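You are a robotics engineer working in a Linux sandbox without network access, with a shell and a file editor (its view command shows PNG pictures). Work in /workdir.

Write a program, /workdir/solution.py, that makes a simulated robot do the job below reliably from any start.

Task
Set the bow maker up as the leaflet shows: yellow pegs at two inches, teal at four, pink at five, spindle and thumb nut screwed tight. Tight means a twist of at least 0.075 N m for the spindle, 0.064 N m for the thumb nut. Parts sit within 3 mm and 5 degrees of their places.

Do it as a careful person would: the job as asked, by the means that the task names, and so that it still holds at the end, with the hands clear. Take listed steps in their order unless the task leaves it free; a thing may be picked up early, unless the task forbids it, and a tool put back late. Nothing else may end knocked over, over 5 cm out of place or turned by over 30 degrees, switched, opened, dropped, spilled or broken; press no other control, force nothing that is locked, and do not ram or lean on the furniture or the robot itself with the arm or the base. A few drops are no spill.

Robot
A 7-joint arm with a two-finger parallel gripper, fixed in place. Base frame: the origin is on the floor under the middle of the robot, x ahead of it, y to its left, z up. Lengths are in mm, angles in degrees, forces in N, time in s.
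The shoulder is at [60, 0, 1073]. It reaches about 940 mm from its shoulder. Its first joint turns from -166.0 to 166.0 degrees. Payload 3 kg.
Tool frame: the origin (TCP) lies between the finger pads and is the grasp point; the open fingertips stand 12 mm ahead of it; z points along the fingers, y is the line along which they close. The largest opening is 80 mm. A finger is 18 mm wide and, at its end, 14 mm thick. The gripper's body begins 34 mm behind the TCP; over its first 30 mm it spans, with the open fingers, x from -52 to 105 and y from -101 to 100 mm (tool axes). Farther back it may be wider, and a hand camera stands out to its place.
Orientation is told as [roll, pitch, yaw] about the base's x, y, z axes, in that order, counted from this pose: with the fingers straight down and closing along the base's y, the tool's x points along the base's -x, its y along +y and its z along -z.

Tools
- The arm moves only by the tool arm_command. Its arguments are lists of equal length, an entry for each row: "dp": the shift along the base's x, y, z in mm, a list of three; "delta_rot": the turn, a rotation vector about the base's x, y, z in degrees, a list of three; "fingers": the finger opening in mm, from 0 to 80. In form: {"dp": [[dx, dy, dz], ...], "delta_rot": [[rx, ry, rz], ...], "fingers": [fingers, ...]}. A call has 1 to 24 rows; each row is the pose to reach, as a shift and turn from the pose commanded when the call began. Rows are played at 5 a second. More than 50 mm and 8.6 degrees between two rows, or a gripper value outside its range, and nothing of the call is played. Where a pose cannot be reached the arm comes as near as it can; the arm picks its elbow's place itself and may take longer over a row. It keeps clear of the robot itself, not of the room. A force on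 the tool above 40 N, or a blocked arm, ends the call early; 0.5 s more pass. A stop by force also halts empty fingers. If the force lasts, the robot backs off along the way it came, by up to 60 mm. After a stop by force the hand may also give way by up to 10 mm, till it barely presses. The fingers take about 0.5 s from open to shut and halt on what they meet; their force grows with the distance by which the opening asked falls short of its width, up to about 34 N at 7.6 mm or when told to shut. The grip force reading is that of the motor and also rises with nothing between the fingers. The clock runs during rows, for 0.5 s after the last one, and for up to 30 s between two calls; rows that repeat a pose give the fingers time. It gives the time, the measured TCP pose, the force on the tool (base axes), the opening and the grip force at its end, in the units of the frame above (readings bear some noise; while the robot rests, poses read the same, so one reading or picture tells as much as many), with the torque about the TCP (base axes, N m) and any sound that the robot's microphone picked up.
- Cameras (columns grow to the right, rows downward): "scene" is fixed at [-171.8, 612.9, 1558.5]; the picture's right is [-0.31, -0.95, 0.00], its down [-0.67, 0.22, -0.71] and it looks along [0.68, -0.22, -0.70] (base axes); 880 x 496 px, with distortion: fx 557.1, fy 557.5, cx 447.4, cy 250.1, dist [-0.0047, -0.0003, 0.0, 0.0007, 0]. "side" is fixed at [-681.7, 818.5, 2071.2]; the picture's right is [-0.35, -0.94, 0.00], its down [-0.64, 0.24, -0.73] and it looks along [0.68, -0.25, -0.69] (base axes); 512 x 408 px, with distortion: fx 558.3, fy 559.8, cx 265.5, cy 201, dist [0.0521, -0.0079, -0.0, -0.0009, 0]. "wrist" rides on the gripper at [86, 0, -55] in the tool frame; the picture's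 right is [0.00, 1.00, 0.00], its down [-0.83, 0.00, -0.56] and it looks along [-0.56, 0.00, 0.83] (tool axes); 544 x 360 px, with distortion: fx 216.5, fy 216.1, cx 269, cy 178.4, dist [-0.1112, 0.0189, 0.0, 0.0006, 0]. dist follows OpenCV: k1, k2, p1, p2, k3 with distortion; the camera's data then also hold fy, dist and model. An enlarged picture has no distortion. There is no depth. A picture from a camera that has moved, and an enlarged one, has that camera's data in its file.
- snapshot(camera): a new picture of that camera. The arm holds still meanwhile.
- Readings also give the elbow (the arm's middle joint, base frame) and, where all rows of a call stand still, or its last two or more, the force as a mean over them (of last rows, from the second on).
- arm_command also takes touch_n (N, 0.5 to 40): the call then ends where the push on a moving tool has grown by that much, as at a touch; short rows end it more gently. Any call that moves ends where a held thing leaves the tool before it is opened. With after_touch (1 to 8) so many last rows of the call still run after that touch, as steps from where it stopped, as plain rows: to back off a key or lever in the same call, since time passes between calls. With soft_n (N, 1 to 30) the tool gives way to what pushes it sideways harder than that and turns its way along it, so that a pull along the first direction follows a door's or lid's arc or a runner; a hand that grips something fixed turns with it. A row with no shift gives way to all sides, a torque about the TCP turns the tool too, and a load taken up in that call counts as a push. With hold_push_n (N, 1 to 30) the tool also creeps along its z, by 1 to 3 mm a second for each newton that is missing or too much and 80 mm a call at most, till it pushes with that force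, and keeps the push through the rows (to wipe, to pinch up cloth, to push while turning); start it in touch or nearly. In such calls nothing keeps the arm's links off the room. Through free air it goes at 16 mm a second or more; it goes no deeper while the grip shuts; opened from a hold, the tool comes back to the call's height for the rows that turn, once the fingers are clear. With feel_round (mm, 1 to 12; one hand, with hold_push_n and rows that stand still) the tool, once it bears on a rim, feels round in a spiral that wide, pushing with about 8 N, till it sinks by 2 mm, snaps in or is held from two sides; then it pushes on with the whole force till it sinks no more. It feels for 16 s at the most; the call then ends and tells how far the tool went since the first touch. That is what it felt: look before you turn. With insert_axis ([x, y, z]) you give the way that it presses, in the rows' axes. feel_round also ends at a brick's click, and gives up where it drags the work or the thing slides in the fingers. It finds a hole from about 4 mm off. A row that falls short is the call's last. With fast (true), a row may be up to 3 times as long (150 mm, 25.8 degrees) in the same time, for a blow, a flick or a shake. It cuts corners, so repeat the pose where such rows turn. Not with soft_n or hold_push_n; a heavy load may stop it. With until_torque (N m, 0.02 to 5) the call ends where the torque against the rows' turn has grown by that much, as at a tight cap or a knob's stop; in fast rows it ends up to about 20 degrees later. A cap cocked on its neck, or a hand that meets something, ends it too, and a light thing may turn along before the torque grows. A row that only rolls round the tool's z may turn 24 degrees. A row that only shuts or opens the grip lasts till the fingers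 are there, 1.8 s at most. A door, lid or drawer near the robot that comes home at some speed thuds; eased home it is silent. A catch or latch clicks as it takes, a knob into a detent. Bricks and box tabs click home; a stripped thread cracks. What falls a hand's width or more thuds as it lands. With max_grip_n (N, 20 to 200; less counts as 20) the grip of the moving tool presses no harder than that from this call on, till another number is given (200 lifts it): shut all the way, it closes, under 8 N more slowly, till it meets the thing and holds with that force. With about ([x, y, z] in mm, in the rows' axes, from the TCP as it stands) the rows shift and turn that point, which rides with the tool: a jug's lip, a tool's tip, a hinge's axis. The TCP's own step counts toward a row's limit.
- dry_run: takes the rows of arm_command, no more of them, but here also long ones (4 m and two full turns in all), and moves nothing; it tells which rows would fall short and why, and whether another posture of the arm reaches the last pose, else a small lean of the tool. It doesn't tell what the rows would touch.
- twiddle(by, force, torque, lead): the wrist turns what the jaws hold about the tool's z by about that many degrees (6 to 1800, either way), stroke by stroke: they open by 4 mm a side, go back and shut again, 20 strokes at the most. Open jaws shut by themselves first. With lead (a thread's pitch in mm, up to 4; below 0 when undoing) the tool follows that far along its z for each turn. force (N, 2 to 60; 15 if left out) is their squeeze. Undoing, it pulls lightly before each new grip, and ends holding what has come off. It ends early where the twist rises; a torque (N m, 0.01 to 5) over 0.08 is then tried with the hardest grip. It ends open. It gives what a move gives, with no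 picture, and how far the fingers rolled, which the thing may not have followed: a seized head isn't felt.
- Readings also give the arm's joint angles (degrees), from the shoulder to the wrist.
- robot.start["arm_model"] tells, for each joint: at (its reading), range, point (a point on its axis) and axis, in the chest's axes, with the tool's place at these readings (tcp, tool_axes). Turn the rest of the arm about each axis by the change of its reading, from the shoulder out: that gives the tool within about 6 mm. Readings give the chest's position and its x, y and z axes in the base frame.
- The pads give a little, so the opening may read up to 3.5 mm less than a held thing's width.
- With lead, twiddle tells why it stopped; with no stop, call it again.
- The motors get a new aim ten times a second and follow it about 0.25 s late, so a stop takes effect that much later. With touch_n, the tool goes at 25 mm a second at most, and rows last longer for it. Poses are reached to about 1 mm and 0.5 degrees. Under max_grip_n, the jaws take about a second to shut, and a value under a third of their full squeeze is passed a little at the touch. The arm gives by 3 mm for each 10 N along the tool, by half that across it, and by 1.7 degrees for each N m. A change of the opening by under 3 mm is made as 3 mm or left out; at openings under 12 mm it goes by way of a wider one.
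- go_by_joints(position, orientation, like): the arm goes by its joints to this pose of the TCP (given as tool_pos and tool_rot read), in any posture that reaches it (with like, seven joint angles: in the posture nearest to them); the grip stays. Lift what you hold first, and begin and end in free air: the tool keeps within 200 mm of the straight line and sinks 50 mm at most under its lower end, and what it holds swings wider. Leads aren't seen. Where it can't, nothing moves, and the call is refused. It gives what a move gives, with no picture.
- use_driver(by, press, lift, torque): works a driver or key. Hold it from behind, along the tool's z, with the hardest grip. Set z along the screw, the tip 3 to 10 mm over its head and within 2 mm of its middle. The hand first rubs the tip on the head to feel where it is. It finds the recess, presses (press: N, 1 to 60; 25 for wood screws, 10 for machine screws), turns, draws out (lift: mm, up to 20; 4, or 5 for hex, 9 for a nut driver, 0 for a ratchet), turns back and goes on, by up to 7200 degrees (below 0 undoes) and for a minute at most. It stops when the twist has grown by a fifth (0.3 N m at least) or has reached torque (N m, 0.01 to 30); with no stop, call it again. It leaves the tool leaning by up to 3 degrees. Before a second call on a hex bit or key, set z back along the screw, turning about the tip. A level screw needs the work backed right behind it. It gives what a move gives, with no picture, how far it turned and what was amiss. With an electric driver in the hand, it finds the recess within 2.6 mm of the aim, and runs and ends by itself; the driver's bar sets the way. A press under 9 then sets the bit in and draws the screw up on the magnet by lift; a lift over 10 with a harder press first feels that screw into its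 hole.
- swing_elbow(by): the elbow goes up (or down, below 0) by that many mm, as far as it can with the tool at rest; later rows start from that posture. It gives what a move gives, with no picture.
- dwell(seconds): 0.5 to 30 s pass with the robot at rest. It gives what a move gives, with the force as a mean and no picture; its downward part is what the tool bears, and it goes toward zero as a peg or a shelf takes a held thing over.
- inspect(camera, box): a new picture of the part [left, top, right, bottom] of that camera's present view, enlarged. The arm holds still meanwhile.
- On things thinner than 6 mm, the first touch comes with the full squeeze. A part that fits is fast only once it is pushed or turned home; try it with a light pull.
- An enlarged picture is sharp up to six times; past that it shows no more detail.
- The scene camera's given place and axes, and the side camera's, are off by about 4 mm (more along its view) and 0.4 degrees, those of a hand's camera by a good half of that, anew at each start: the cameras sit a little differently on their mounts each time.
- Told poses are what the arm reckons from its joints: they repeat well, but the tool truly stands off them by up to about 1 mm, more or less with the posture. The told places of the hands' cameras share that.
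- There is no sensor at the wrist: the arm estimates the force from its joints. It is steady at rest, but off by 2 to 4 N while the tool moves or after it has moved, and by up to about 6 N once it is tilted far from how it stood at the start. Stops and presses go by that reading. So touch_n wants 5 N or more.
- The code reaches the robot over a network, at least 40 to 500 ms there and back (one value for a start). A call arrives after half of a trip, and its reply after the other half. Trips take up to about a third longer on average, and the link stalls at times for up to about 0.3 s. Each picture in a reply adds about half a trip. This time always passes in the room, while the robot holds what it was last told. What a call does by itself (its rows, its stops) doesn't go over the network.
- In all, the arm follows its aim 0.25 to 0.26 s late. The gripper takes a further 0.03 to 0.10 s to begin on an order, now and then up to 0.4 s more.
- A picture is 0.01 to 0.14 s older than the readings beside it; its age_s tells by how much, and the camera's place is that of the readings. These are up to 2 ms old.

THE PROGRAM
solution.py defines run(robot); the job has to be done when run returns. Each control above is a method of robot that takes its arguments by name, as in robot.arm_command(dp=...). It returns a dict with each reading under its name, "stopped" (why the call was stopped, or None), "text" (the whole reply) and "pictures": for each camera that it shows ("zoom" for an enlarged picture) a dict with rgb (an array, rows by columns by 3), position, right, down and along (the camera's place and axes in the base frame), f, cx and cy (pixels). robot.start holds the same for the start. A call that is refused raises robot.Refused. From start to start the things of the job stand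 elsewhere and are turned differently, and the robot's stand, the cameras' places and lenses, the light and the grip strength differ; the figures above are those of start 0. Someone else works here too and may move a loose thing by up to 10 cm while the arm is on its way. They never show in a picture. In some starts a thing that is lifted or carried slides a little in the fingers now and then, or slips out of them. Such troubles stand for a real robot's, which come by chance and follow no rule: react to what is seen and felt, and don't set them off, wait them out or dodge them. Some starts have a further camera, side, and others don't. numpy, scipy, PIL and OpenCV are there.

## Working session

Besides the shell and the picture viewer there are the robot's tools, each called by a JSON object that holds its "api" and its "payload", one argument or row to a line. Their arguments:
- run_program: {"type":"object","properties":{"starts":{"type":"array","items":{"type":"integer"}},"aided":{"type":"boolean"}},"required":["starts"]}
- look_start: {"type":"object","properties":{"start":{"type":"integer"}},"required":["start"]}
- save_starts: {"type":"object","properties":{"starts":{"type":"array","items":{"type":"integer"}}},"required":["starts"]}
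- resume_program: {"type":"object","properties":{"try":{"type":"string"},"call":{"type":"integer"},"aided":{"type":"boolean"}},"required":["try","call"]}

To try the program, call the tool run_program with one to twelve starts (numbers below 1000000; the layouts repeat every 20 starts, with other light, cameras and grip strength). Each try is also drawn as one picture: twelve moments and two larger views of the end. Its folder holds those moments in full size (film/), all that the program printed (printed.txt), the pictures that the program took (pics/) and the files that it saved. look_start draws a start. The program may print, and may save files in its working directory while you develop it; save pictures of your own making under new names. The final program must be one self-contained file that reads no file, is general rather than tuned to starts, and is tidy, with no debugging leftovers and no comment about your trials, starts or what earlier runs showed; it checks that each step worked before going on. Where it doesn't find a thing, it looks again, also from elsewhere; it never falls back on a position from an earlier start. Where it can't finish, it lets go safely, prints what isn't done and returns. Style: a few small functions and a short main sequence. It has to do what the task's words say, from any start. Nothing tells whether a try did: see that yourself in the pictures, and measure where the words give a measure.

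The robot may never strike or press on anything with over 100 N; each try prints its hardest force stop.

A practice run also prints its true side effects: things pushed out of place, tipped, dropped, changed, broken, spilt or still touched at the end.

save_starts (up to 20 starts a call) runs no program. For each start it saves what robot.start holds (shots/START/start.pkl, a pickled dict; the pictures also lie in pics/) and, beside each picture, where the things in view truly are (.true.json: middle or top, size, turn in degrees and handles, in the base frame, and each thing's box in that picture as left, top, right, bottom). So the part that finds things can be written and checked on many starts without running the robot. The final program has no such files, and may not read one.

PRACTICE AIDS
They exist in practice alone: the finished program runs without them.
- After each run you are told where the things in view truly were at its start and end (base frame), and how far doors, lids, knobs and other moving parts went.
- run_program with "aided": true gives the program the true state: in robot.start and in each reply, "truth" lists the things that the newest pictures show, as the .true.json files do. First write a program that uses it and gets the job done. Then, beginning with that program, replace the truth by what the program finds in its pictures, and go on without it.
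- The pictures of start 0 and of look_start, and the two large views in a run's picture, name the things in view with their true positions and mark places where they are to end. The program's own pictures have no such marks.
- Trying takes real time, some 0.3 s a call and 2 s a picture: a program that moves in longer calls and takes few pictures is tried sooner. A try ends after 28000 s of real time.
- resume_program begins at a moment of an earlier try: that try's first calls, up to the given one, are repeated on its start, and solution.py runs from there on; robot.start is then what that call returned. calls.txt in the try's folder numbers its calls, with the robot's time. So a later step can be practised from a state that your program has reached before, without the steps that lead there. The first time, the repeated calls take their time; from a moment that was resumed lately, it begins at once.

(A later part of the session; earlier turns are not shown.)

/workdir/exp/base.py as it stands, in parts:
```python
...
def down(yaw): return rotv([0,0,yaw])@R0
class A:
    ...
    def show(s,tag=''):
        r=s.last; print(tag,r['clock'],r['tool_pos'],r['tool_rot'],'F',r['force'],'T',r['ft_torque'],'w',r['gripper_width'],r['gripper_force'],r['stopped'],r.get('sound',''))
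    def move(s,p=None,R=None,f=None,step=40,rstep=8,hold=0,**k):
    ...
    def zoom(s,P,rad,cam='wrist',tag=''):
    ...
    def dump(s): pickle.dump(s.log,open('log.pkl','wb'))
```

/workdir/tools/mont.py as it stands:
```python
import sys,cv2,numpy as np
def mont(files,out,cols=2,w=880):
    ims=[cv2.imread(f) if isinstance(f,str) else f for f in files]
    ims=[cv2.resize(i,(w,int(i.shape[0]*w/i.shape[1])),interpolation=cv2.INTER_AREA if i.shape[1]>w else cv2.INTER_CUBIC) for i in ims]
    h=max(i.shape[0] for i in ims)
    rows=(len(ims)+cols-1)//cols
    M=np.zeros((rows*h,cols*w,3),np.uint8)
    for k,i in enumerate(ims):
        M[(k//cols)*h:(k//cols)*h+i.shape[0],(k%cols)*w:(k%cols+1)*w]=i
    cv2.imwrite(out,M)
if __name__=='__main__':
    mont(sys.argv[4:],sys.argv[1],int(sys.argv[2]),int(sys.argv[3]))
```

{"api": "run_program", "payload": {
  "starts": [0]
}}

```text
start 0: the program ran to its end; ended at 51 s after 49 calls; force stops 0; side effects: none; picture: runs/003_start0/film.png
truly, at the start (base frame, mm): tall dowel middle [773.0, 233.0, 799.0], turned -54.0 degrees; tall dowel middle [797.0, 199.0, 799.0], turned -54.0 degrees; loop peg middle [737.0, 207.0, 775.0], turned -54.0 degrees; loop peg middle [691.0, 122.0, 775.0], turned -54.0 degrees; loop peg middle [702.0, 181.0, 775.0], turned -54.0 degrees; loop peg middle [762.0, 173.0, 775.0], turned -54.0 degrees; loop peg middle [666.0, 156.0, 775.0], turned -54.0 degrees; loop peg middle [726.0, 147.0, 775.0], turned -54.0 degrees; ribbon guide middle [231.0, 578.0, 785.0], turned 81.0 degrees; cork washer middle [224.0, 533.0, 766.0], turned -9.0 degrees; dotted ribbon reel middle [299.0, 354.0, 760.0], turned -161.0 degrees; wooden disc middle [411.0, 354.0, 745.0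], turned -150.0 degrees; spindle middle [396.0, 771.0, 750.0], turned 173.0 degrees; thumb nut middle [463.0, 302.0, 747.0], turned -130.0 degrees; peg block middle [732.0, 177.0, 748.0], turned -54.0 degrees
truly, at the end (base frame, mm): tall dowel middle [773.0, 233.0, 799.0], turned -54.0 degrees; tall dowel middle [797.0, 199.0, 799.0], turned -54.0 degrees; loop peg middle [737.0, 207.0, 775.0], turned -54.0 degrees; loop peg middle [691.0, 122.0, 775.0], turned -54.0 degrees; loop peg middle [702.0, 181.0, 775.0], turned -54.0 degrees; loop peg middle [762.0, 173.0, 775.0], turned -54.0 degrees; loop peg middle [666.0, 156.0, 775.0], turned -54.0 degrees; loop peg middle [726.0, 147.0, 775.0], turned -54.0 degrees; ribbon guide middle [231.0, 578.0, 785.0], turned 81.0 degrees; cork washer middle [224.0, 533.0, 766.0], turned -9.0 degrees; dotted ribbon reel middle [299.0, 354.0, 760.0], turned -161.0 degrees; wooden disc middle [411.0, 354.0, 745.0], turned -150.0 degrees; spindle middle [396.0, 771.0, 750.0], turned 173.0 degrees; thumb nut middle [463.0, 302.0, 747.0], turned -130.0 degrees; leaflet middle [733.0, 505.0, 888.0], turned -42.0 degrees; peg block middle [732.0, 177.0, 748.0], turned -54.0 degrees
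the tool's z of", 'chest position', 'chest axes', 'pictures'] []
taken ['stopped', 'text', 'taken', 'pictures']
mv 4.8 [402.3, 544.1, 890.2] [0.0, -0.1, 46.8] F [1.0, -1.0, -0.6] T [0.13, 0.05, 0.01] w 80.2 0.1 None 
   err [-0.65 -1.09  0.2 ]
   err [-0.55  0.01  0.2 ]
   err [-0.45  0.01  0.4 ]
mv 8.4 [465.8, 486.8, 890.1] [0.2, -0.2, 46.9] F [1.1, 0.3, -0.1] T [-0.18, 0.16, -0.13] w 80.2 0.1 None 
   err [ 0.69 -0.42  0.1 ]
   err [-0.51  0.28 -0.1 ]
   err [-0.41  0.28  0.1 ]
mv 12.1 [527.3, 429.9, 890.0] [0.2, -0.2, 46.9] F [0.0, -0.1, -0.4] T [0.02, 0.0, -0.07] w 80.2 0.1 None 
   err [0.02 0.65 0.  ]
   err [ 0.02 -0.15 -0.3 ]
   err [ 0.42 -0.45 -0.1 ]
mv 15.7 [589.5, 371.9, 889.7] [0.0, 0.2, 46.9] F [0.9, -0.2, -0.5] T [0.05, 0.12, -0.11] w 80.2 0.1 None 
   err [ 0.06  0.62 -0.3 ]
   err [-0.44 -0.78  0.2 ]
   err [-0.54 -0.68  0.1 ]
mv 19.4 [651.5, 313.3, 889.6] [0.2, -0.2, 47.0] F [0.5, -1.4, -0.9] T [0.14, 0.17, -0.01] w 80.2 0.0 None 
   err [-0.11 -0.01 -0.4 ]
   err [-0.11 -0.21 -0.1 ]
   err [-0.01 -0.21  0.1 ]
yaw 25.0 [500.4, 400.0, 930.6] [0.0, 0.0, -40.1] F [2.1, -1.0, -0.6] T [0.15, 0.08, -0.06] w 80.2 0.1 None 
[40.4, 17.9, 1.9, 116.7, -0.8, 45.3, 82.9]
yaw 28.1 [499.9, 400.3, 929.8] [0.0, 0.0, 0.1] F [0.0, -1.3, -1.2] T [0.12, -0.1, -0.12] w 80.2 0.0 None 
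[35.1, 18.1, 7.4, 116.8, -3.2, 45.3, 44.4]
yaw 31.2 [500.3, 399.9, 930.1] [0.0, 0.1, 47.0] F [0.4, -0.5, -0.4] T [-0.01, 0.01, -0.06] w 80.2 0.0 None 
[28.8, 18.5, 14.0, 116.6, -6.2, 45.7, -0.6]
yaw 34.3 [499.8, 400.0, 930.1] [-0.2, -0.2, 90.0] F [0.6, 1.2, -1.8] T [0.03, -0.01, -0.07] w 80.2 0.0 None 
[22.9, 18.9, 20.2, 116.9, -9.0, 45.4, -41.7]
yaw 37.4 [500.0, 400.4, 929.6] [-0.1, -0.1, 137.0] F [0.1, -1.3, -1.1] T [0.04, -0.02, -0.04] w 80.2 0.0 None 
[18.4, 19.7, 24.9, 116.6, -11.3, 45.9, -87.1]
yaw 40.9 [472.4, 370.4, 929.8] [0.2, 0.2, -159.9] F [0.8, -0.5, -0.7] T [-0.1, 0.09, -0.01] w 80.2 0.1 None 
[7.0, 14.7, 35.4, 125.4, -12.9, 43.1, -149.1]
g 48.6 [500.3, 400.6, 930.3] [0.1, 0.1, 46.8] F [1.1, -1.3, -1.2] T [0.2, 0.1, -0.11] w 12.2 0.1 None 
g 50.5 [500.3, 400.6, 930.3] [0.1, 0.1, 46.8] F [1.0, -1.3, -1.3] T [0.19, 0.08, -0.11] w 0.0 25.2 None 
{'stopped': None, 'text': 'would fall short: row 2 (row 2: the arm is stretched; short by 241.0 mm and 96.0 degrees; no clear posture reaches the last pose from here)', 'would fall short': 'row 2 (row 2: the arm is stretched; short by 241.0 mm and 96.0 degrees; no clear posture reaches the last pose from here)', 'pictures': {}}
```

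```bash
cd /workdir; d=$(ls -d runs/* | tail -1); ls $d; cat $d/printed.txt
```

```text
calls.txt
film
film.png
log.pkl
pics
printed.txt
solution.py
clock: 2.1
tool_pos: [473.2, 371.5, 999.5]
tool_rot: [-0.3, 0.3, 47.3]
force: [0.3, -0.2, -1.0]
ft_torque: [0.03, -0.19, -0.09]
gripper_width: 80.2
gripper_force: 0.0
joint angles: [27.7, 6.2, 14.6, 122.0, -2.3, 52.2, -3.6]
elbow: [151.1, 70.8, 1379.0]
joints allow a turn about the tool's z of: [120.0, -200.0]
chest position: [-0.0, -0.1, 1073.0]
chest axes: [[1.0, 0.0, 0.0], [0.0, 1.0, 0.0], [0.0, 0.0, 1.0]]
['stopped', 'text', 'clock', 'tool_pos', 'tool_rot', 'force', 'ft_torque', 'gripper_width', 'gripper_force', 'joint angles', 'elbow', "joints allow a turn about the tool's z of", 'chest position', 'chest axes', 'pictures'] []
taken ['stopped', 'text', 'taken', 'pictures']
mv 4.8 [402.3, 544.1, 890.2] [0.0, -0.1, 46.8] F [1.0, -1.0, -0.6] T [0.13, 0.05, 0.01] w 80.2 0.1 None 
   err [-0.65 -1.09  0.2 ]
   err [-0.55  0.01  0.2 ]
   err [-0.45  0.01  0.4 ]
mv 8.4 [465.8, 486.8, 890.1] [0.2, -0.2, 46.9] F [1.1, 0.3, -0.1] T [-0.18, 0.16, -0.13] w 80.2 0.1 None 
   err [ 0.69 -0.42  0.1 ]
   err [-0.51  0.28 -0.1 ]
   err [-0.41  0.28  0.1 ]
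mv 12.1 [527.3, 429.9, 890.0] [0.2, -0.2, 46.9] F [0.0, -0.1, -0.4] T [0.02, 0.0, -0.07] w 80.2 0.1 None 
   err [0.02 0.65 0.  ]
   err [ 0.02 -0.15 -0.3 ]
   err [ 0.42 -0.45 -0.1 ]
mv 15.7 [589.5, 371.9, 889.7] [0.0, 0.2, 46.9] F [0.9, -0.2, -0.5] T [0.05, 0.12, -0.11] w 80.2 0.1 None 
   err [ 0.06  0.62 -0.3 ]
   err [-0.44 -0.78  0.2 ]
   err [-0.54 -0.68  0.1 ]
mv 19.4 [651.5, 313.3, 889.6] [0.2, -0.2, 47.0] F [0.5, -1.4, -0.9] T [0.14, 0.17, -0.01] w 80.2 0.0 None 
   err [-0.11 -0.01 -0.4 ]
   err [-0.11 -0.21 -0.1 ]
   err [-0.01 -0.21  0.1 ]
yaw 25.0 [500.4, 400.0, 930.6] [0.0, 0.0, -40.1] F [2.1, -1.0, -0.6] T [0.15, 0.08, -0.06] w 80.2 0.1 None 
[40.4, 17.9, 1.9, 116.7, -0.8, 45.3, 82.9]
yaw 28.1 [499.9, 400.3, 929.8] [0.0, 0.0, 0.1] F [0.0, -1.3, -1.2] T [0.12, -0.1, -0.12] w 80.2 0.0 None 
[35.1, 18.1, 7.4, 116.8, -3.2, 45.3, 44.4]
yaw 31.2 [500.3, 399.9, 930.1] [0.0, 0.1, 47.0] F [0.4, -0.5, -0.4] T [-0.01, 0.01, -0.06] w 80.2 0.0 None 
[28.8, 18.5, 14.0, 116.6, -6.2, 45.7, -0.6]
yaw 34.3 [499.8, 400.0, 930.1] [-0.2, -0.2, 90.0] F [0.6, 1.2, -1.8] T [0.03, -0.01, -0.07] w 80.2 0.0 None 
[22.9, 18.9, 20.2, 116.9, -9.0, 45.4, -41.7]
yaw 37.4 [500.0, 400.4, 929.6] [-0.1, -0.1, 137.0] F [0.1, -1.3, -1.1] T [0.04, -0.02, -0.04] w 80.2 0.0 None 
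[18.4, 19.7, 24.9, 116.6, -11.3, 45.9, -87.1]
yaw 40.9 [472.4, 370.4, 929.8] [0.2, 0.2, -159.9] F [0.8, -0.5, -0.7] T [-0.1, 0.09, -0.01] w 80.2 0.1 None 
[7.0, 14.7, 35.4, 125.4, -12.9, 43.1, -149.1]
g 48.6 [500.3, 400.6, 930.3] [0.1, 0.1, 46.8] F [1.1, -1.3, -1.2] T [0.2, 0.1, -0.11] w 12.2 0.1 None 
g 50.5 [500.3, 400.6, 930.3] [0.1, 0.1, 46.8] F [1.0, -1.3, -1.3] T [0.19, 0.08, -0.11] w 0.0 25.2 None 
{'stopped': None, 'text': 'would fall short: row 2 (row 2: the arm is stretched; short by 241.0 mm and 96.0 degrees; no clear posture reaches the last pose from here)', 'would fall short': 'row 2 (row 2: the arm is stretched; short by 241.0 mm and 96.0 degrees; no clear posture reaches the last pose from here)', 'pictures': {}}
```

```bash
cd /workdir; cat > tools/lg.py <<'E'
import sys,pickle,glob,cv2,re
sys.path.insert(0,'/workdir/tools')
from mont import mont
def load(n):
    d=sorted(glob.glob('/workdir/runs/*'))[-1] if n=='last' else glob.glob('/workdir/runs/%03d_*'%int(n))[0]
    return pickle.load(open(d+'/log.pkl','rb'))
if __name__=='__main__':
    L=load(sys.argv[1]); ims=[]
    for i,p in enumerate(L):
        if re.search(sys.argv[2],p['tag']+'#%d#'%i):
            im=p['rgb'][:,:,::-1].copy(); cv2.putText(im,'%d %s'%(i,p['tag']),(4,16),0,.55,(255,255,0),2); ims.append(im)
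    mont(ims,sys.argv[3],int(sys.argv[4]),int(sys.argv[5]))
E
python3 tools/lg.py 3 'over|board|fing|#6#|#16#' v/a.png 3 544; python3 tools/lg.py 3 hand v/b.png 2 800
python3 - <<'E'
import sys; sys.path.insert(0,'tools')
from lg import *
import numpy as np
for p in load(3):
    if p['cam']=='wrist': print(p['tag'],p['rgb'].shape,p['f'],p['cx'],p['cy'],(p['R'].T@(p['position']-p['p'])).round(2),(p['R'].T@p['along']).round(4),(p['R'].T@p['right']).round(4))
E
```

```text
over (360, 544, 3) 216.5 269.0 178.4 [ 86.46   0.2  -54.95] [-0.5665  0.0011  0.8241] [-0.0032  1.     -0.0037]
board (358, 544, 3) 486.9 276.4 372.8 [ 8.513e+01 -5.000e-02 -5.460e+01] [-0.5641  0.002   0.8257] [ 0.0014  1.     -0.0016]
board (358, 544, 3) 490.8 273.8 372.9 [ 8.504e+01 -1.000e-02 -5.480e+01] [-0.563   0.0017  0.8264] [ 0.0012  1.0001 -0.0011]
board (358, 544, 3) 484.2 271.1 370.3 [ 8.537e+01  4.000e-02 -5.480e+01] [-0.5633  0.0009  0.8262] [ 2.e-04  1.e+00 -1.e-03]
board (358, 544, 3) 487.2 273.7 372.9 [ 85.15   0.42 -54.3 ] [-0.5641  0.0012  0.8258] [ 6.e-04  1.e+00 -9.e-04]
board (358, 544, 3) 490.8 273.8 372.9 [ 85.08   0.17 -54.7 ] [-0.5634  0.0013  0.8262] [ 1.5e-03  1.0e+00 -7.0e-04]
cal (358, 544, 3) 341.0 273.6 273.7 [ 85.7    0.39 -54.6 ] [-0.561   0.0024  0.8278] [ 8.0e-04  1.0e+00 -2.3e-03]
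cal (358, 544, 3) 341.4 273.5 271.9 [ 85.6    0.55 -54.7 ] [-0.5621  0.0022  0.8271] [ 2.0e-04  1.0e+00 -2.7e-03]
cal (358, 544, 3) 341.4 273.5 271.9 [ 85.2    0.35 -54.65] [-0.5638  0.0009  0.8259] [-3.0e-04  1.0e+00 -1.2e-03]
cal (358, 544, 3) 339.8 272.6 273.3 [ 85.11  -0.19 -54.6 ] [-5.638e-01  6.000e-04  8.260e-01] [ 3.e-04  1.e+00 -6.e-04]
cal (358, 544, 3) 339.8 272.6 272.5 [ 85.67  -0.5  -54.75] [-0.5628 -0.0009  0.8266] [1.e-04 1.e+00 1.e-03]
cal (358, 544, 3) 301.4 306.5 291.5 [ 86.14  -0.73 -54.7 ] [-0.5612 -0.0015  0.8277] [-3.0e-04  1.0e+00  1.6e-03]
fing (358, 544, 3) 501.4 273.7 -47.9 [ 85.06  -0.   -54.65] [-0.5629  0.0022  0.8265] [ 0.0015  1.     -0.0017]
fing (358, 544, 3) 773.5 274.1 -160.4 [ 8.499e+01  8.000e-02 -5.475e+01] [-0.5628  0.0013  0.8265] [-0.      1.0001 -0.0016]
fing (360, 544, 3) 216.5 269.0 178.4 [ 8.499e+01  8.000e-02 -5.475e+01] [-0.5628  0.0013  0.8265] [-1.0e-04  1.0e+00 -1.7e-03]
fing (358, 544, 3) 773.5 274.1 -160.4 [ 8.499e+01  8.000e-02 -5.475e+01] [-0.5628  0.0013  0.8265] [-1.0e-04  1.0e+00 -1.7e-03]
```

View /workdir/v/a.png

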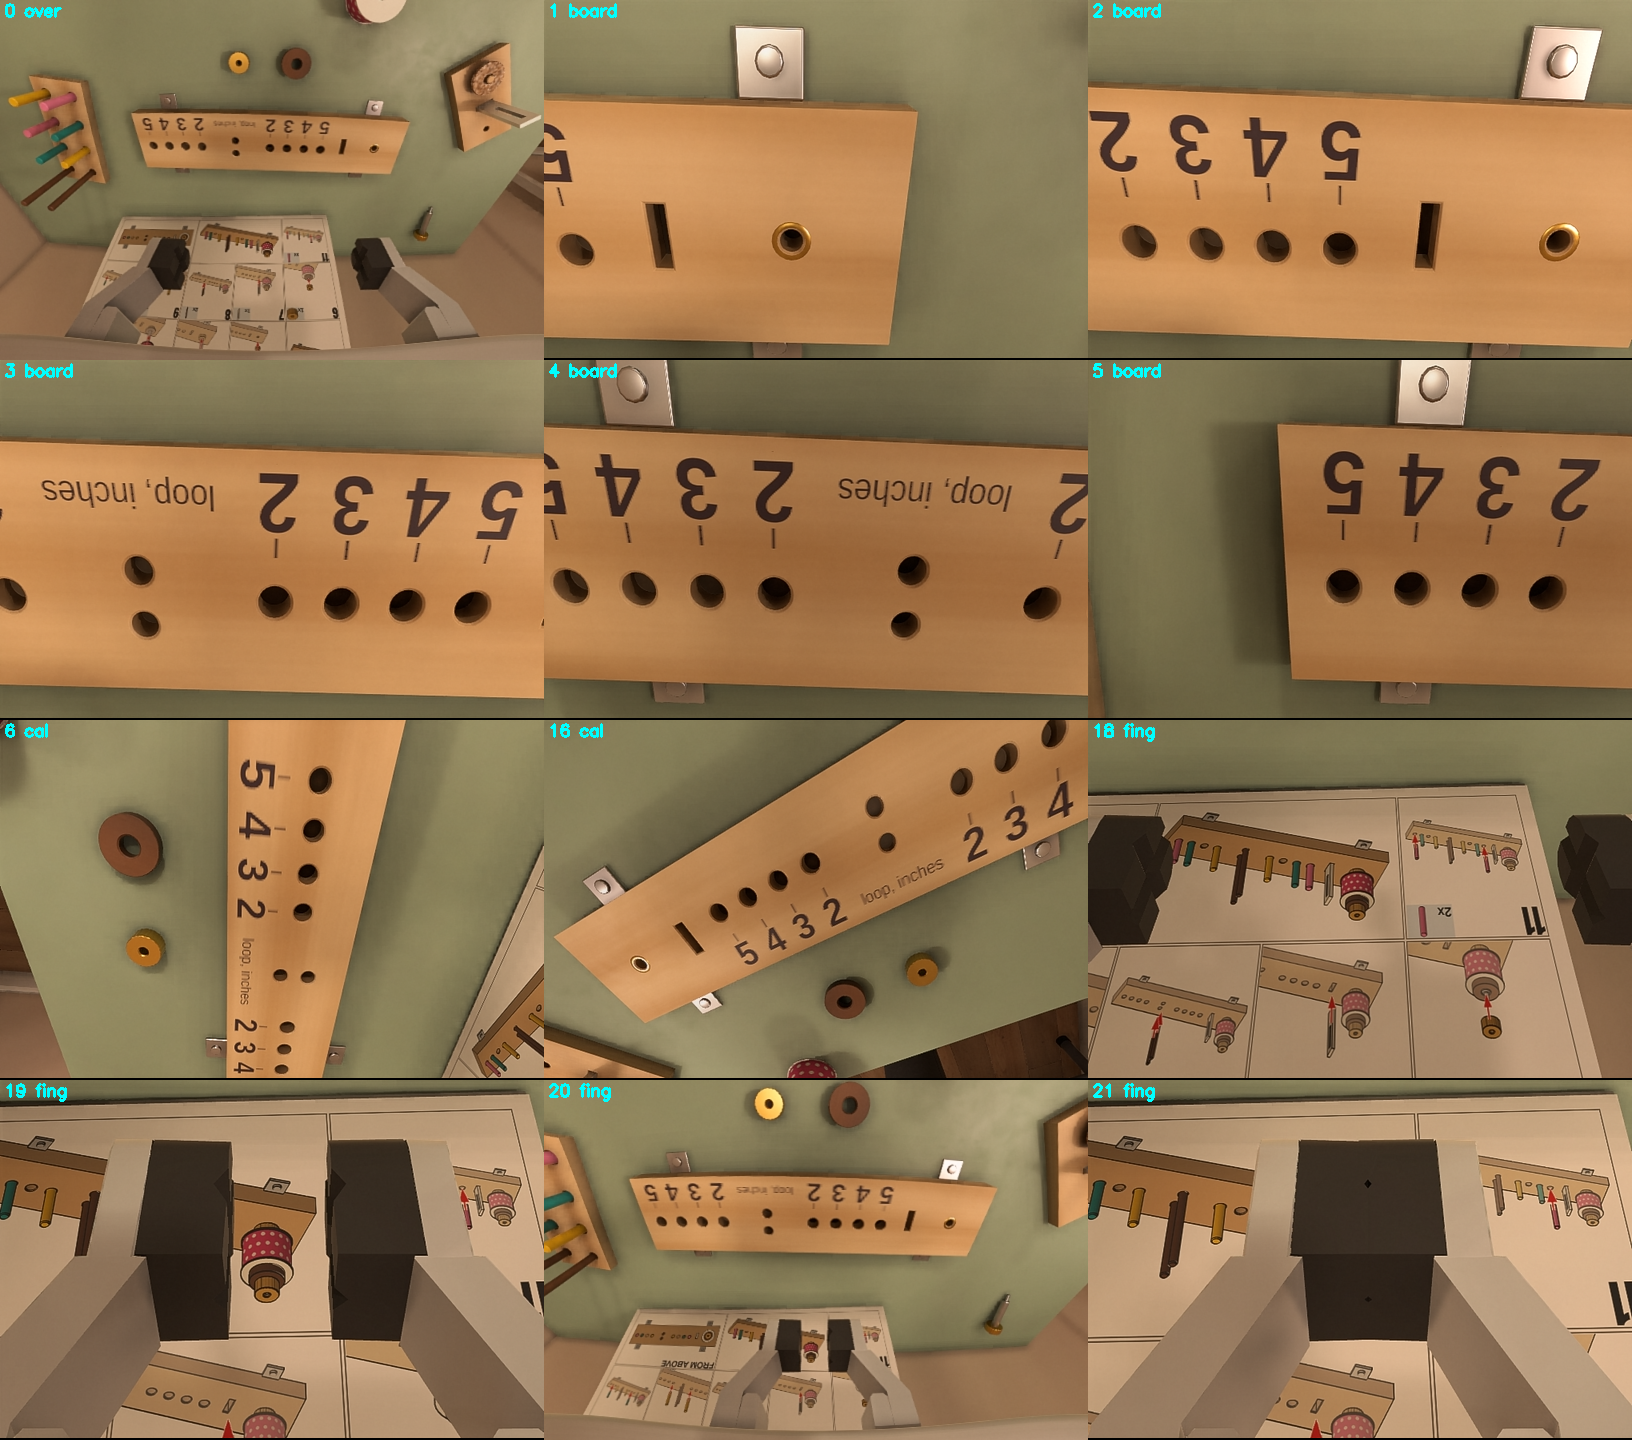

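View /workdir/v/b.png

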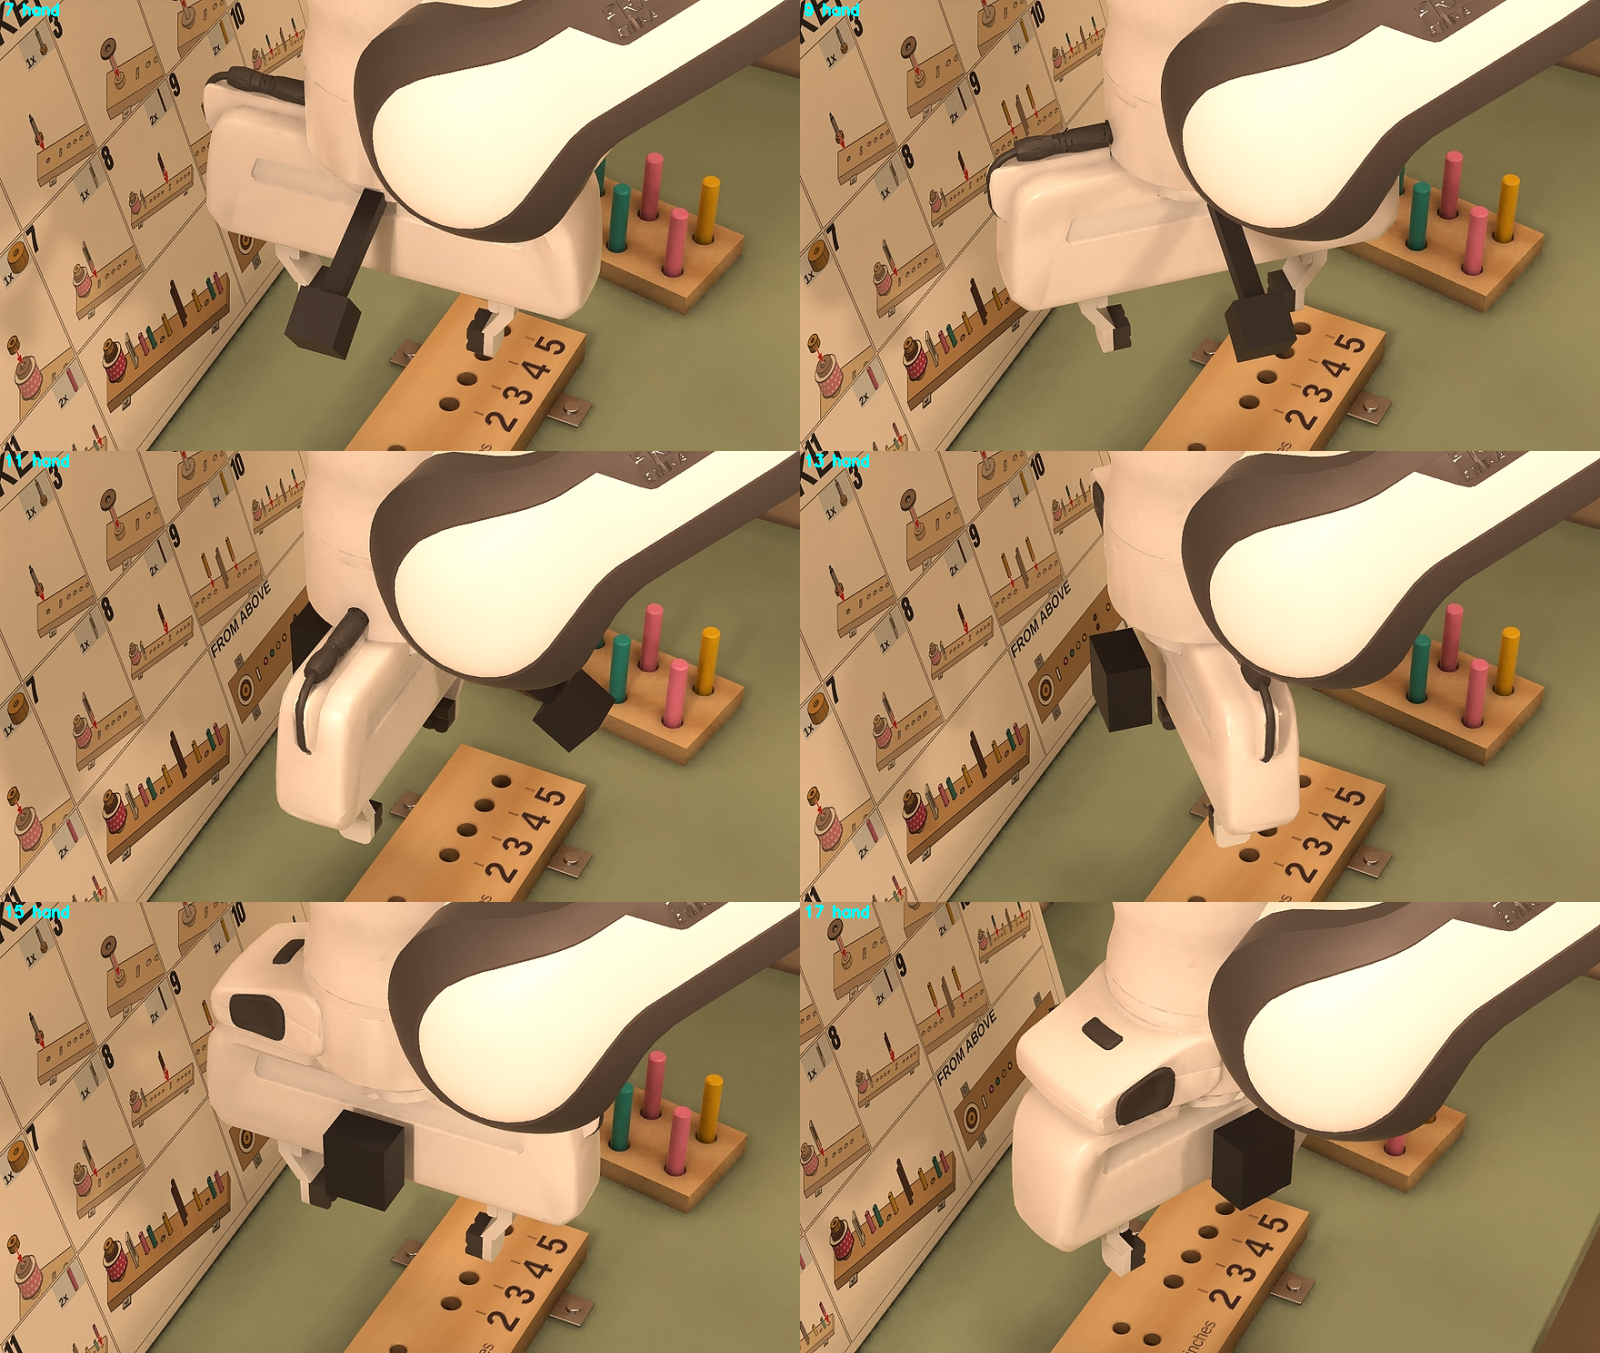

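```bash
cd /workdir; cat > exp/vis0.py <<'E'
import numpy as np, cv2
from scipy.spatial.transform import Rotation as Rot
from scipy.optimize import least_squares
def rotv(v): return Rot.from_rotvec(np.array(v,float),degrees=True).as_matrix()
class View:
    def __init__(s,pic,fix=np.zeros(6)):
        s.pic=pic; s.img=pic['rgb'].astype(np.float32); s.set(fix)
    def set(s,fix,tool=False):
        p=s.pic; M=np.array([p['right'],p['down'],p['along']]).T; c=np.array(p['position'])
        if tool:
            M=p['R']@np.array([[0,1,0],[-.827,0,-.5622],[-.5622,0,.827]]).T; c=p['p']+p['R']@[85.6,0,-54.7]
        U,_,V=np.linalg.svd(M); M=U@V
        s.c=c+M@fix[:3]; s.M=M@rotv(fix[3:6]); s.k=1+(fix[6] if len(fix)>6 else 0)
    def px(s,P):
        q=(np.asarray(P)-s.c)@s.M; x=q[...,:2]/q[...,2:]*s.k; p=s.pic
        if 'dist' in p:
            k1,k2,p1,p2,k3=p['dist']; r=(x*x).sum(-1,keepdims=True); xy=x[...,:1]*x[...,1:]
            x=x*(1+r*(k1+r*(k2+r*k3)))+2*xy*[p1,p2]+(r+2*x*x)*[p2,p1]
        return x*[p['f'],p.get('fy',p['f'])]+[p['cx'],p['cy']]
    def at(s,u): 
        u=u.astype(np.float32); return cv2.remap(s.img,u[...,0],u[...,1],cv2.INTER_CUBIC)
    def ray(s,u):
        p=s.pic; return s.M@[(u[0]-p['cx'])/p['f'],(u[1]-p['cy'])/p['f'],1]
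    def plane(s,u,z):
        d=s.ray(u); return s.c+d*(z-s.c[2])/d[2]
def tri(cs,ds):
    A=0;b=0
    for c,d in zip(cs,ds):
        d=d/np.linalg.norm(d); P=np.eye(3)-np.outer(d,d); A=A+P; b=b+P@c
    return np.linalg.solve(A,b)
E
python3 - <<'E'
import sys; sys.path[:0]=['tools','exp']
from lg import *
from vis0 import *
L=load(3); V=[View(p) for p in L]
def T(*o): return tri([V[i].c for i,u in o],[V[i].ray(u) for i,u in o]).round(1)
ins=T((1,(791-544,240)),(2,(1559-1088,242)),(16,(640-544,964-720))); print('insert',ins)
d1=T((3,(139,570-360)),(4,(913-544,570-360)),(6,(280,975-720)));d2=T((3,(146,624-360)),(4,(905-544,624-360)),(6,(307,976-720))); print(d1,d2)
h5=T((4,(570-544,585-360)),(5,(1343-1088,585-360)));print(h5)
# hand points in tool frame
def H(*o):
    cs=[];ds=[]
    for i,(x,y) in o:
        v=V[i];p=L[i]; cs.append(p['R'].T@(v.c-p['p'])); ds.append(p['R'].T@v.ray(((x%800)*1.1,(y%451)*1.1)))
    return tri(cs,ds).round(1)
print('box low +y',H((13,(1110,731)),(15,(325,1197))))
print('box top +y',H((13,(1108,677)),(15,(323,1131)),(17,(1213,1153))))
print('box low -y',H((15,(384,1211)),(17,(1242,1209))))
print('box top -y',H((15,(385,1145)),(17,(1243,1147))))
C=(d1+d2)/2; u=(h5-ins); u[2]=0; u/=np.linalg.norm(u); v=np.array([-u[1],u[0],0]); print(C,np.degrees(np.arctan2(u[1],u[0])))
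xs,ys=np.meshgrid(np.arange(-280,170,.25),np.arange(70,-90,-.25))
out=[]
G=C+xs[...,None]*u+ys[...,None]*v
im=np.zeros(G.shape)
for i,(a,b) in zip((1,2,3,4,5),((-280,-150),(-150,-90),(-90,-20),(-20,65),(65,170))):
    m=(xs>=a)&(xs<b); im[m]=V[i].at(V[i].px(G))[m]
im=np.clip(im,0,255).astype(np.uint8)[:,:,::-1].copy()
for x in range(-280,170,10): cv2.line(im,((x+280)*4,0),((x+280)*4,8 if x%50 else 20),(255,255,255))
cv2.imwrite('v/a.png',im)
E
```

```text
insert [395.8 523.6 760.6]
[541.3 371.6 760. ] [556.2 386.9 759.3]
[637.6 288.1 762.6]
box low +y [-40.5 -20.8 -30.7]
box top +y [-37.2 -19.2 -72.1]
box low -y [-28.5   2.3 -28.7]
box top -y [-26.7   2.3 -68.2]
[548.75 379.25 759.65] -44.243782839379335
```

View /workdir/v/a.png

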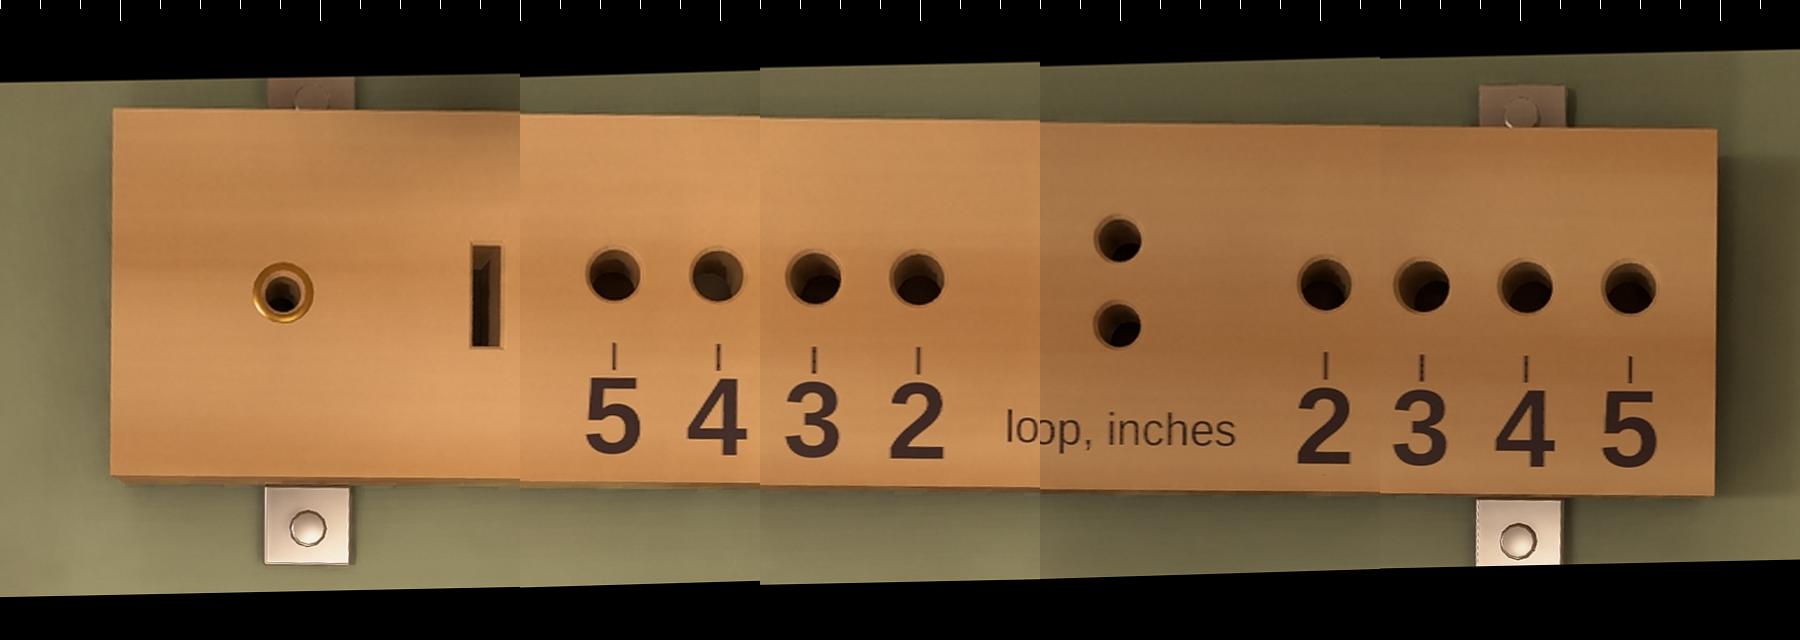

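```bash
cd /workdir; cat > exp/e2.py <<'E'
def run(robot):
    a=A(robot); T={t['name']:t for t in robot.start['truth']}
    try:
        C=np.array([549,379,762.]); u=np.array([1,-1,0])*.7071; v=np.array([-u[1],u[0],0]); Z=np.array([0,0,1.])
        M=C-30*v
        def lookfrom(P,yaw,dist,ang,tilt=0,roll=0):
            R=down(yaw)@rotv([0,tilt,0])@rotv([roll,0,0]); d=R@[-np.sin(np.radians(ang)),0,np.cos(np.radians(ang))]
            a.move(np.array(P)-d*dist-R@[86,0,-55],R,hold=2); a.show('lf')
        a.move(C+200*Z-60*v,down(45))
        for yaw,d,ang,tl,rl in((45,200,20,0,0),(45,260,20,0,0),(45,210,25,25,0),(-30,220,25,0,0),(120,220,25,0,0),(45,220,20,0,20),(45,220,20,0,-20),(45,200,20,0,0)):
            lookfrom(M,yaw,d,ang,-tl,rl); a.zoom(M,105,tag='cal')
        for s in(-200,-120,-60,0,60,110):
            lookfrom(M+s*u,45,170,25); a.zoom(M+s*u,90,tag='cal2')
        a.move(a.p+100*Z)
        a.move([330,420,980],down(45))
        cam=robot.start['pictures']['scene']['position']
        d=cam-(a.p+60*Z); d/=np.linalg.norm(d); z=-Z+d*d[2]; z/=np.linalg.norm(z)
        a.move(R=np.array([np.cross(d,z),d,z]).T,hold=2,f=30); a.zoom(a.p-80*z,120,'scene','hand')
        a.move(R=down(90))
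        a.move(R=np.array([-d,np.cross(z,-d),z]).T,hold=2); a.show(); a.zoom(a.p-80*z,120,'scene','hand')
        a.move(R=down(45),f=80)
        for n,rad in(('thumb nut',22),('wooden disc',28),('dotted ribbon reel',45),('cork washer',35),('ribbon guide',75),('spindle',55),('peg block',95)):
            P=np.array(T[n]['centre'])
            for yaw,ang in((45,5),(45,35)):
                lookfrom(P,yaw,(955-P[2])/np.cos(np.radians(ang)),ang); a.zoom(P,rad,tag=n)
    finally: a.dump()
E
cat exp/base.py exp/e2.py > solution.py
```

```text
(no output)
```

{"api": "run_program", "payload": {
  "starts": [0],
  "aided": true
}}

```text
start 0: the program ran to its end; ended at 92 s after 65 calls; force stops 0; side effects: none; picture: runs/004_start0/film.png
truly, at the start (base frame, mm): tall dowel middle [773.0, 233.0, 799.0], turned -54.0 degrees; tall dowel middle [797.0, 199.0, 799.0], turned -54.0 degrees; loop peg middle [737.0, 207.0, 775.0], turned -54.0 degrees; loop peg middle [691.0, 122.0, 775.0], turned -54.0 degrees; loop peg middle [702.0, 181.0, 775.0], turned -54.0 degrees; loop peg middle [762.0, 173.0, 775.0], turned -54.0 degrees; loop peg middle [666.0, 156.0, 775.0], turned -54.0 degrees; loop peg middle [726.0, 147.0, 775.0], turned -54.0 degrees; ribbon guide middle [231.0, 578.0, 785.0], turned 81.0 degrees; cork washer middle [224.0, 533.0, 766.0], turned -9.0 degrees; dotted ribbon reel middle [299.0, 354.0, 760.0], turned -161.0 degrees; wooden disc middle [411.0, 354.0, 745.0], turned -150.0 degrees; spindle middle [396.0, 771.0, 750.0], turned 173.0 degrees; thumb nut middle [463.0, 302.0, 747.0], turned -130.0 degrees; peg block middle [732.0, 177.0, 748.0], turned -54.0 degrees
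truly, at the end (base frame, mm): tall dowel middle [773.0, 233.0, 799.0], turned -54.0 degrees; tall dowel middle [797.0, 199.0, 799.0], turned -54.0 degrees; loop peg middle [737.0, 207.0, 775.0], turned -54.0 degrees; loop peg middle [691.0, 122.0, 775.0], turned -54.0 degrees; loop peg middle [702.0, 181.0, 775.0], turned -54.0 degrees; loop peg middle [762.0, 173.0, 775.0], turned -54.0 degrees; loop peg middle [666.0, 156.0, 775.0], turned -54.0 degrees; loop peg middle [726.0, 147.0, 775.0], turned -54.0 degrees; ribbon guide middle [231.0, 578.0, 785.0], turned 81.0 degrees; cork washer middle [224.0, 533.0, 766.0], turned -9.0 degrees; dotted ribbon reel middle [299.0, 354.0, 760.0], turned -161.0 degrees; wooden disc middle [411.0, 354.0, 745.0], turned -150.0 degrees; spindle middle [396.0, 771.0, 750.0], turned 173.0 degrees; thumb nut middle [463.0, 302.0, 747.0], turned -130.0 degrees; peg block middle [732.0, 177.0, 748.0], turned -54.0 degrees; leaflet middle [733.0, 505.0, 888.0], turned -42.0 degrees
1.5] T [0.01, -0.1, -0.03] w 80.2 0.1 None 
lf 24.7 [572.4, 328.5, 904.6] [20.2, 0.0, 45.1] F [0.8, -0.3, -0.1] T [0.02, 0.0, -0.07] w 80.2 0.0 None 
lf 26.9 [539.8, 370.6, 895.0] [0.1, -0.3, 44.8] F [0.4, -1.0, -1.0] T [0.07, 0.04, -0.14] w 80.2 0.0 None 
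lf 29.6 [396.4, 508.5, 860.7] [-0.2, 0.0, 45.1] F [1.1, -0.4, -1.1] T [0.02, -0.12, -0.21] w 80.2 0.1 None 
lf 31.6 [453.2, 452.6, 861.2] [-0.1, 0.0, 45.0] F [0.0, 0.0, -1.2] T [0.1, 0.03, -0.01] w 80.2 0.0 None 
lf 33.5 [495.1, 410.3, 861.2] [0.2, 0.2, 45.0] F [-0.6, 0.4, -0.6] T [0.11, -0.03, 0.07] w 80.2 0.1 None 
lf 35.4 [537.8, 367.8, 861.3] [-0.1, 0.0, 45.0] F [1.7, -1.2, -0.6] T [0.14, 0.16, 0.01] w 80.2 0.0 None 
lf 37.3 [579.8, 325.5, 861.5] [-0.1, 0.0, 44.9] F [-0.5, -1.2, 0.0] T [-0.02, 0.02, -0.03] w 80.2 0.0 None 
lf 39.3 [615.8, 290.0, 860.6] [0.1, 0.0, 45.0] F [-0.3, -0.8, -0.5] T [0.03, -0.07, -0.14] w 80.2 0.1 None 
 51.8 [330.3, 419.9, 979.4] [-0.4, -44.0, 159.4] F [1.0, -0.5, -1.3] T [0.05, 0.01, -0.06] w 30.0 0.0 None 
lf 58.3 [510.9, 349.4, 900.7] [0.1, 0.2, 45.1] F [0.3, -0.3, -1.0] T [-0.04, 0.06, -0.18] w 80.2 0.1 None 
lf 60.6 [420.2, 260.4, 899.6] [0.3, -0.2, 45.1] F [1.6, 0.2, -0.3] T [0.12, 0.12, 0.02] w 80.2 0.1 None 
lf 63.0 [458.9, 401.7, 899.5] [-0.1, 0.0, 44.9] F [1.1, -1.2, -1.0] T [0.02, -0.18, -0.02] w 80.2 0.1 None 
lf 65.3 [367.6, 310.7, 900.7] [-0.1, 0.0, 44.9] F [-0.3, 0.1, -0.5] T [0.11, 0.06, -0.07] w 80.2 0.0 None 
lf 67.4 [347.4, 402.3, 899.8] [-0.1, 0.0, 44.9] F [1.1, -1.5, 1.2] T [0.22, -0.09, -0.06] w 80.2 0.0 None 
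lf 69.5 [264.2, 318.3, 900.1] [-0.1, 0.0, 44.9] F [0.2, -1.0, 0.0] T [0.18, 0.0, -0.05] w 80.2 0.1 None 
lf 72.5 [272.7, 582.3, 899.7] [0.3, -0.1, 45.4] F [1.0, -0.5, -0.8] T [0.04, 0.04, -0.05] w 80.2 0.1 None 
lf 74.6 [191.1, 500.6, 899.8] [-0.3, 0.1, 44.8] F [0.5, -0.4, 0.0] T [0.12, 0.12, 0.07] w 80.2 0.0 None 
lf 76.9 [281.1, 628.1, 900.3] [0.3, 0.0, 44.8] F [0.3, -1.4, -0.8] T [0.08, -0.17, -0.12] w 80.2 0.0 None 
lf 79.1 [208.4, 553.8, 900.6] [-0.1, -0.1, 45.2] F [1.0, -1.6, -0.3] T [0.25, 0.23, 0.02] w 80.2 0.0 None 
lf 82.0 [375.7, 742.0, 899.1] [-0.2, -0.1, 45.1] F [0.9, -1.5, -0.6] T [0.13, -0.07, -0.17] w 80.2 0.0 None 
lf 83.8 [355.0, 730.7, 900.7] [0.3, 0.2, 45.0] F [-0.1, -0.7, 0.0] T [0.16, -0.05, -0.03] w 80.2 0.2 None 
lf 88.8 [779.8, 224.6, 899.9] [0.0, 0.0, 44.7] F [0.2, -0.2, -1.8] T [0.14, -0.1, -0.07] w 80.2 0.1 None 
lf 91.1 [689.7, 135.9, 899.5] [-0.1, -0.1, 45.3] F [0.9, -0.4, 0.3] T [0.26, 0.05, -0.06] w 80.2 0.1 None
```

```bash
cd /workdir; python3 tools/lg.py 4 'nut|disc|reel|cork|guide|spind|peg' v/b.png 4 480
python3 - <<'E'
import sys; sys.path[:0]=['tools','exp']
from lg import *
from vis0 import *
L=[p for p in load(4) if p['tag']=='hand']; ims=[]
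for p,ax in zip(L,(0,1)):
    V=View(p); xs,zs=np.meshgrid(np.arange(-130,130,.3),np.arange(-190,30,.3))
    G=p['p']+xs[...,None]*p['R'][:,ax]+zs[...,None]*p['R'][:,2]
    im=np.clip(V.at(V.px(G)),0,255).astype(np.uint8)[:,:,::-1].copy()
    for x in range(-130,130,10):
        for z in range(-190,30,10): cv2.circle(im,(int((x+130)/.3),int((z+190)/.3)),2 if x%50==0 and z%50==0 else 1,(255,255,0),-1)
    ims.append(im)
mont(ims,'v/a.png',2,867)
E
```

```text
(no output)
```

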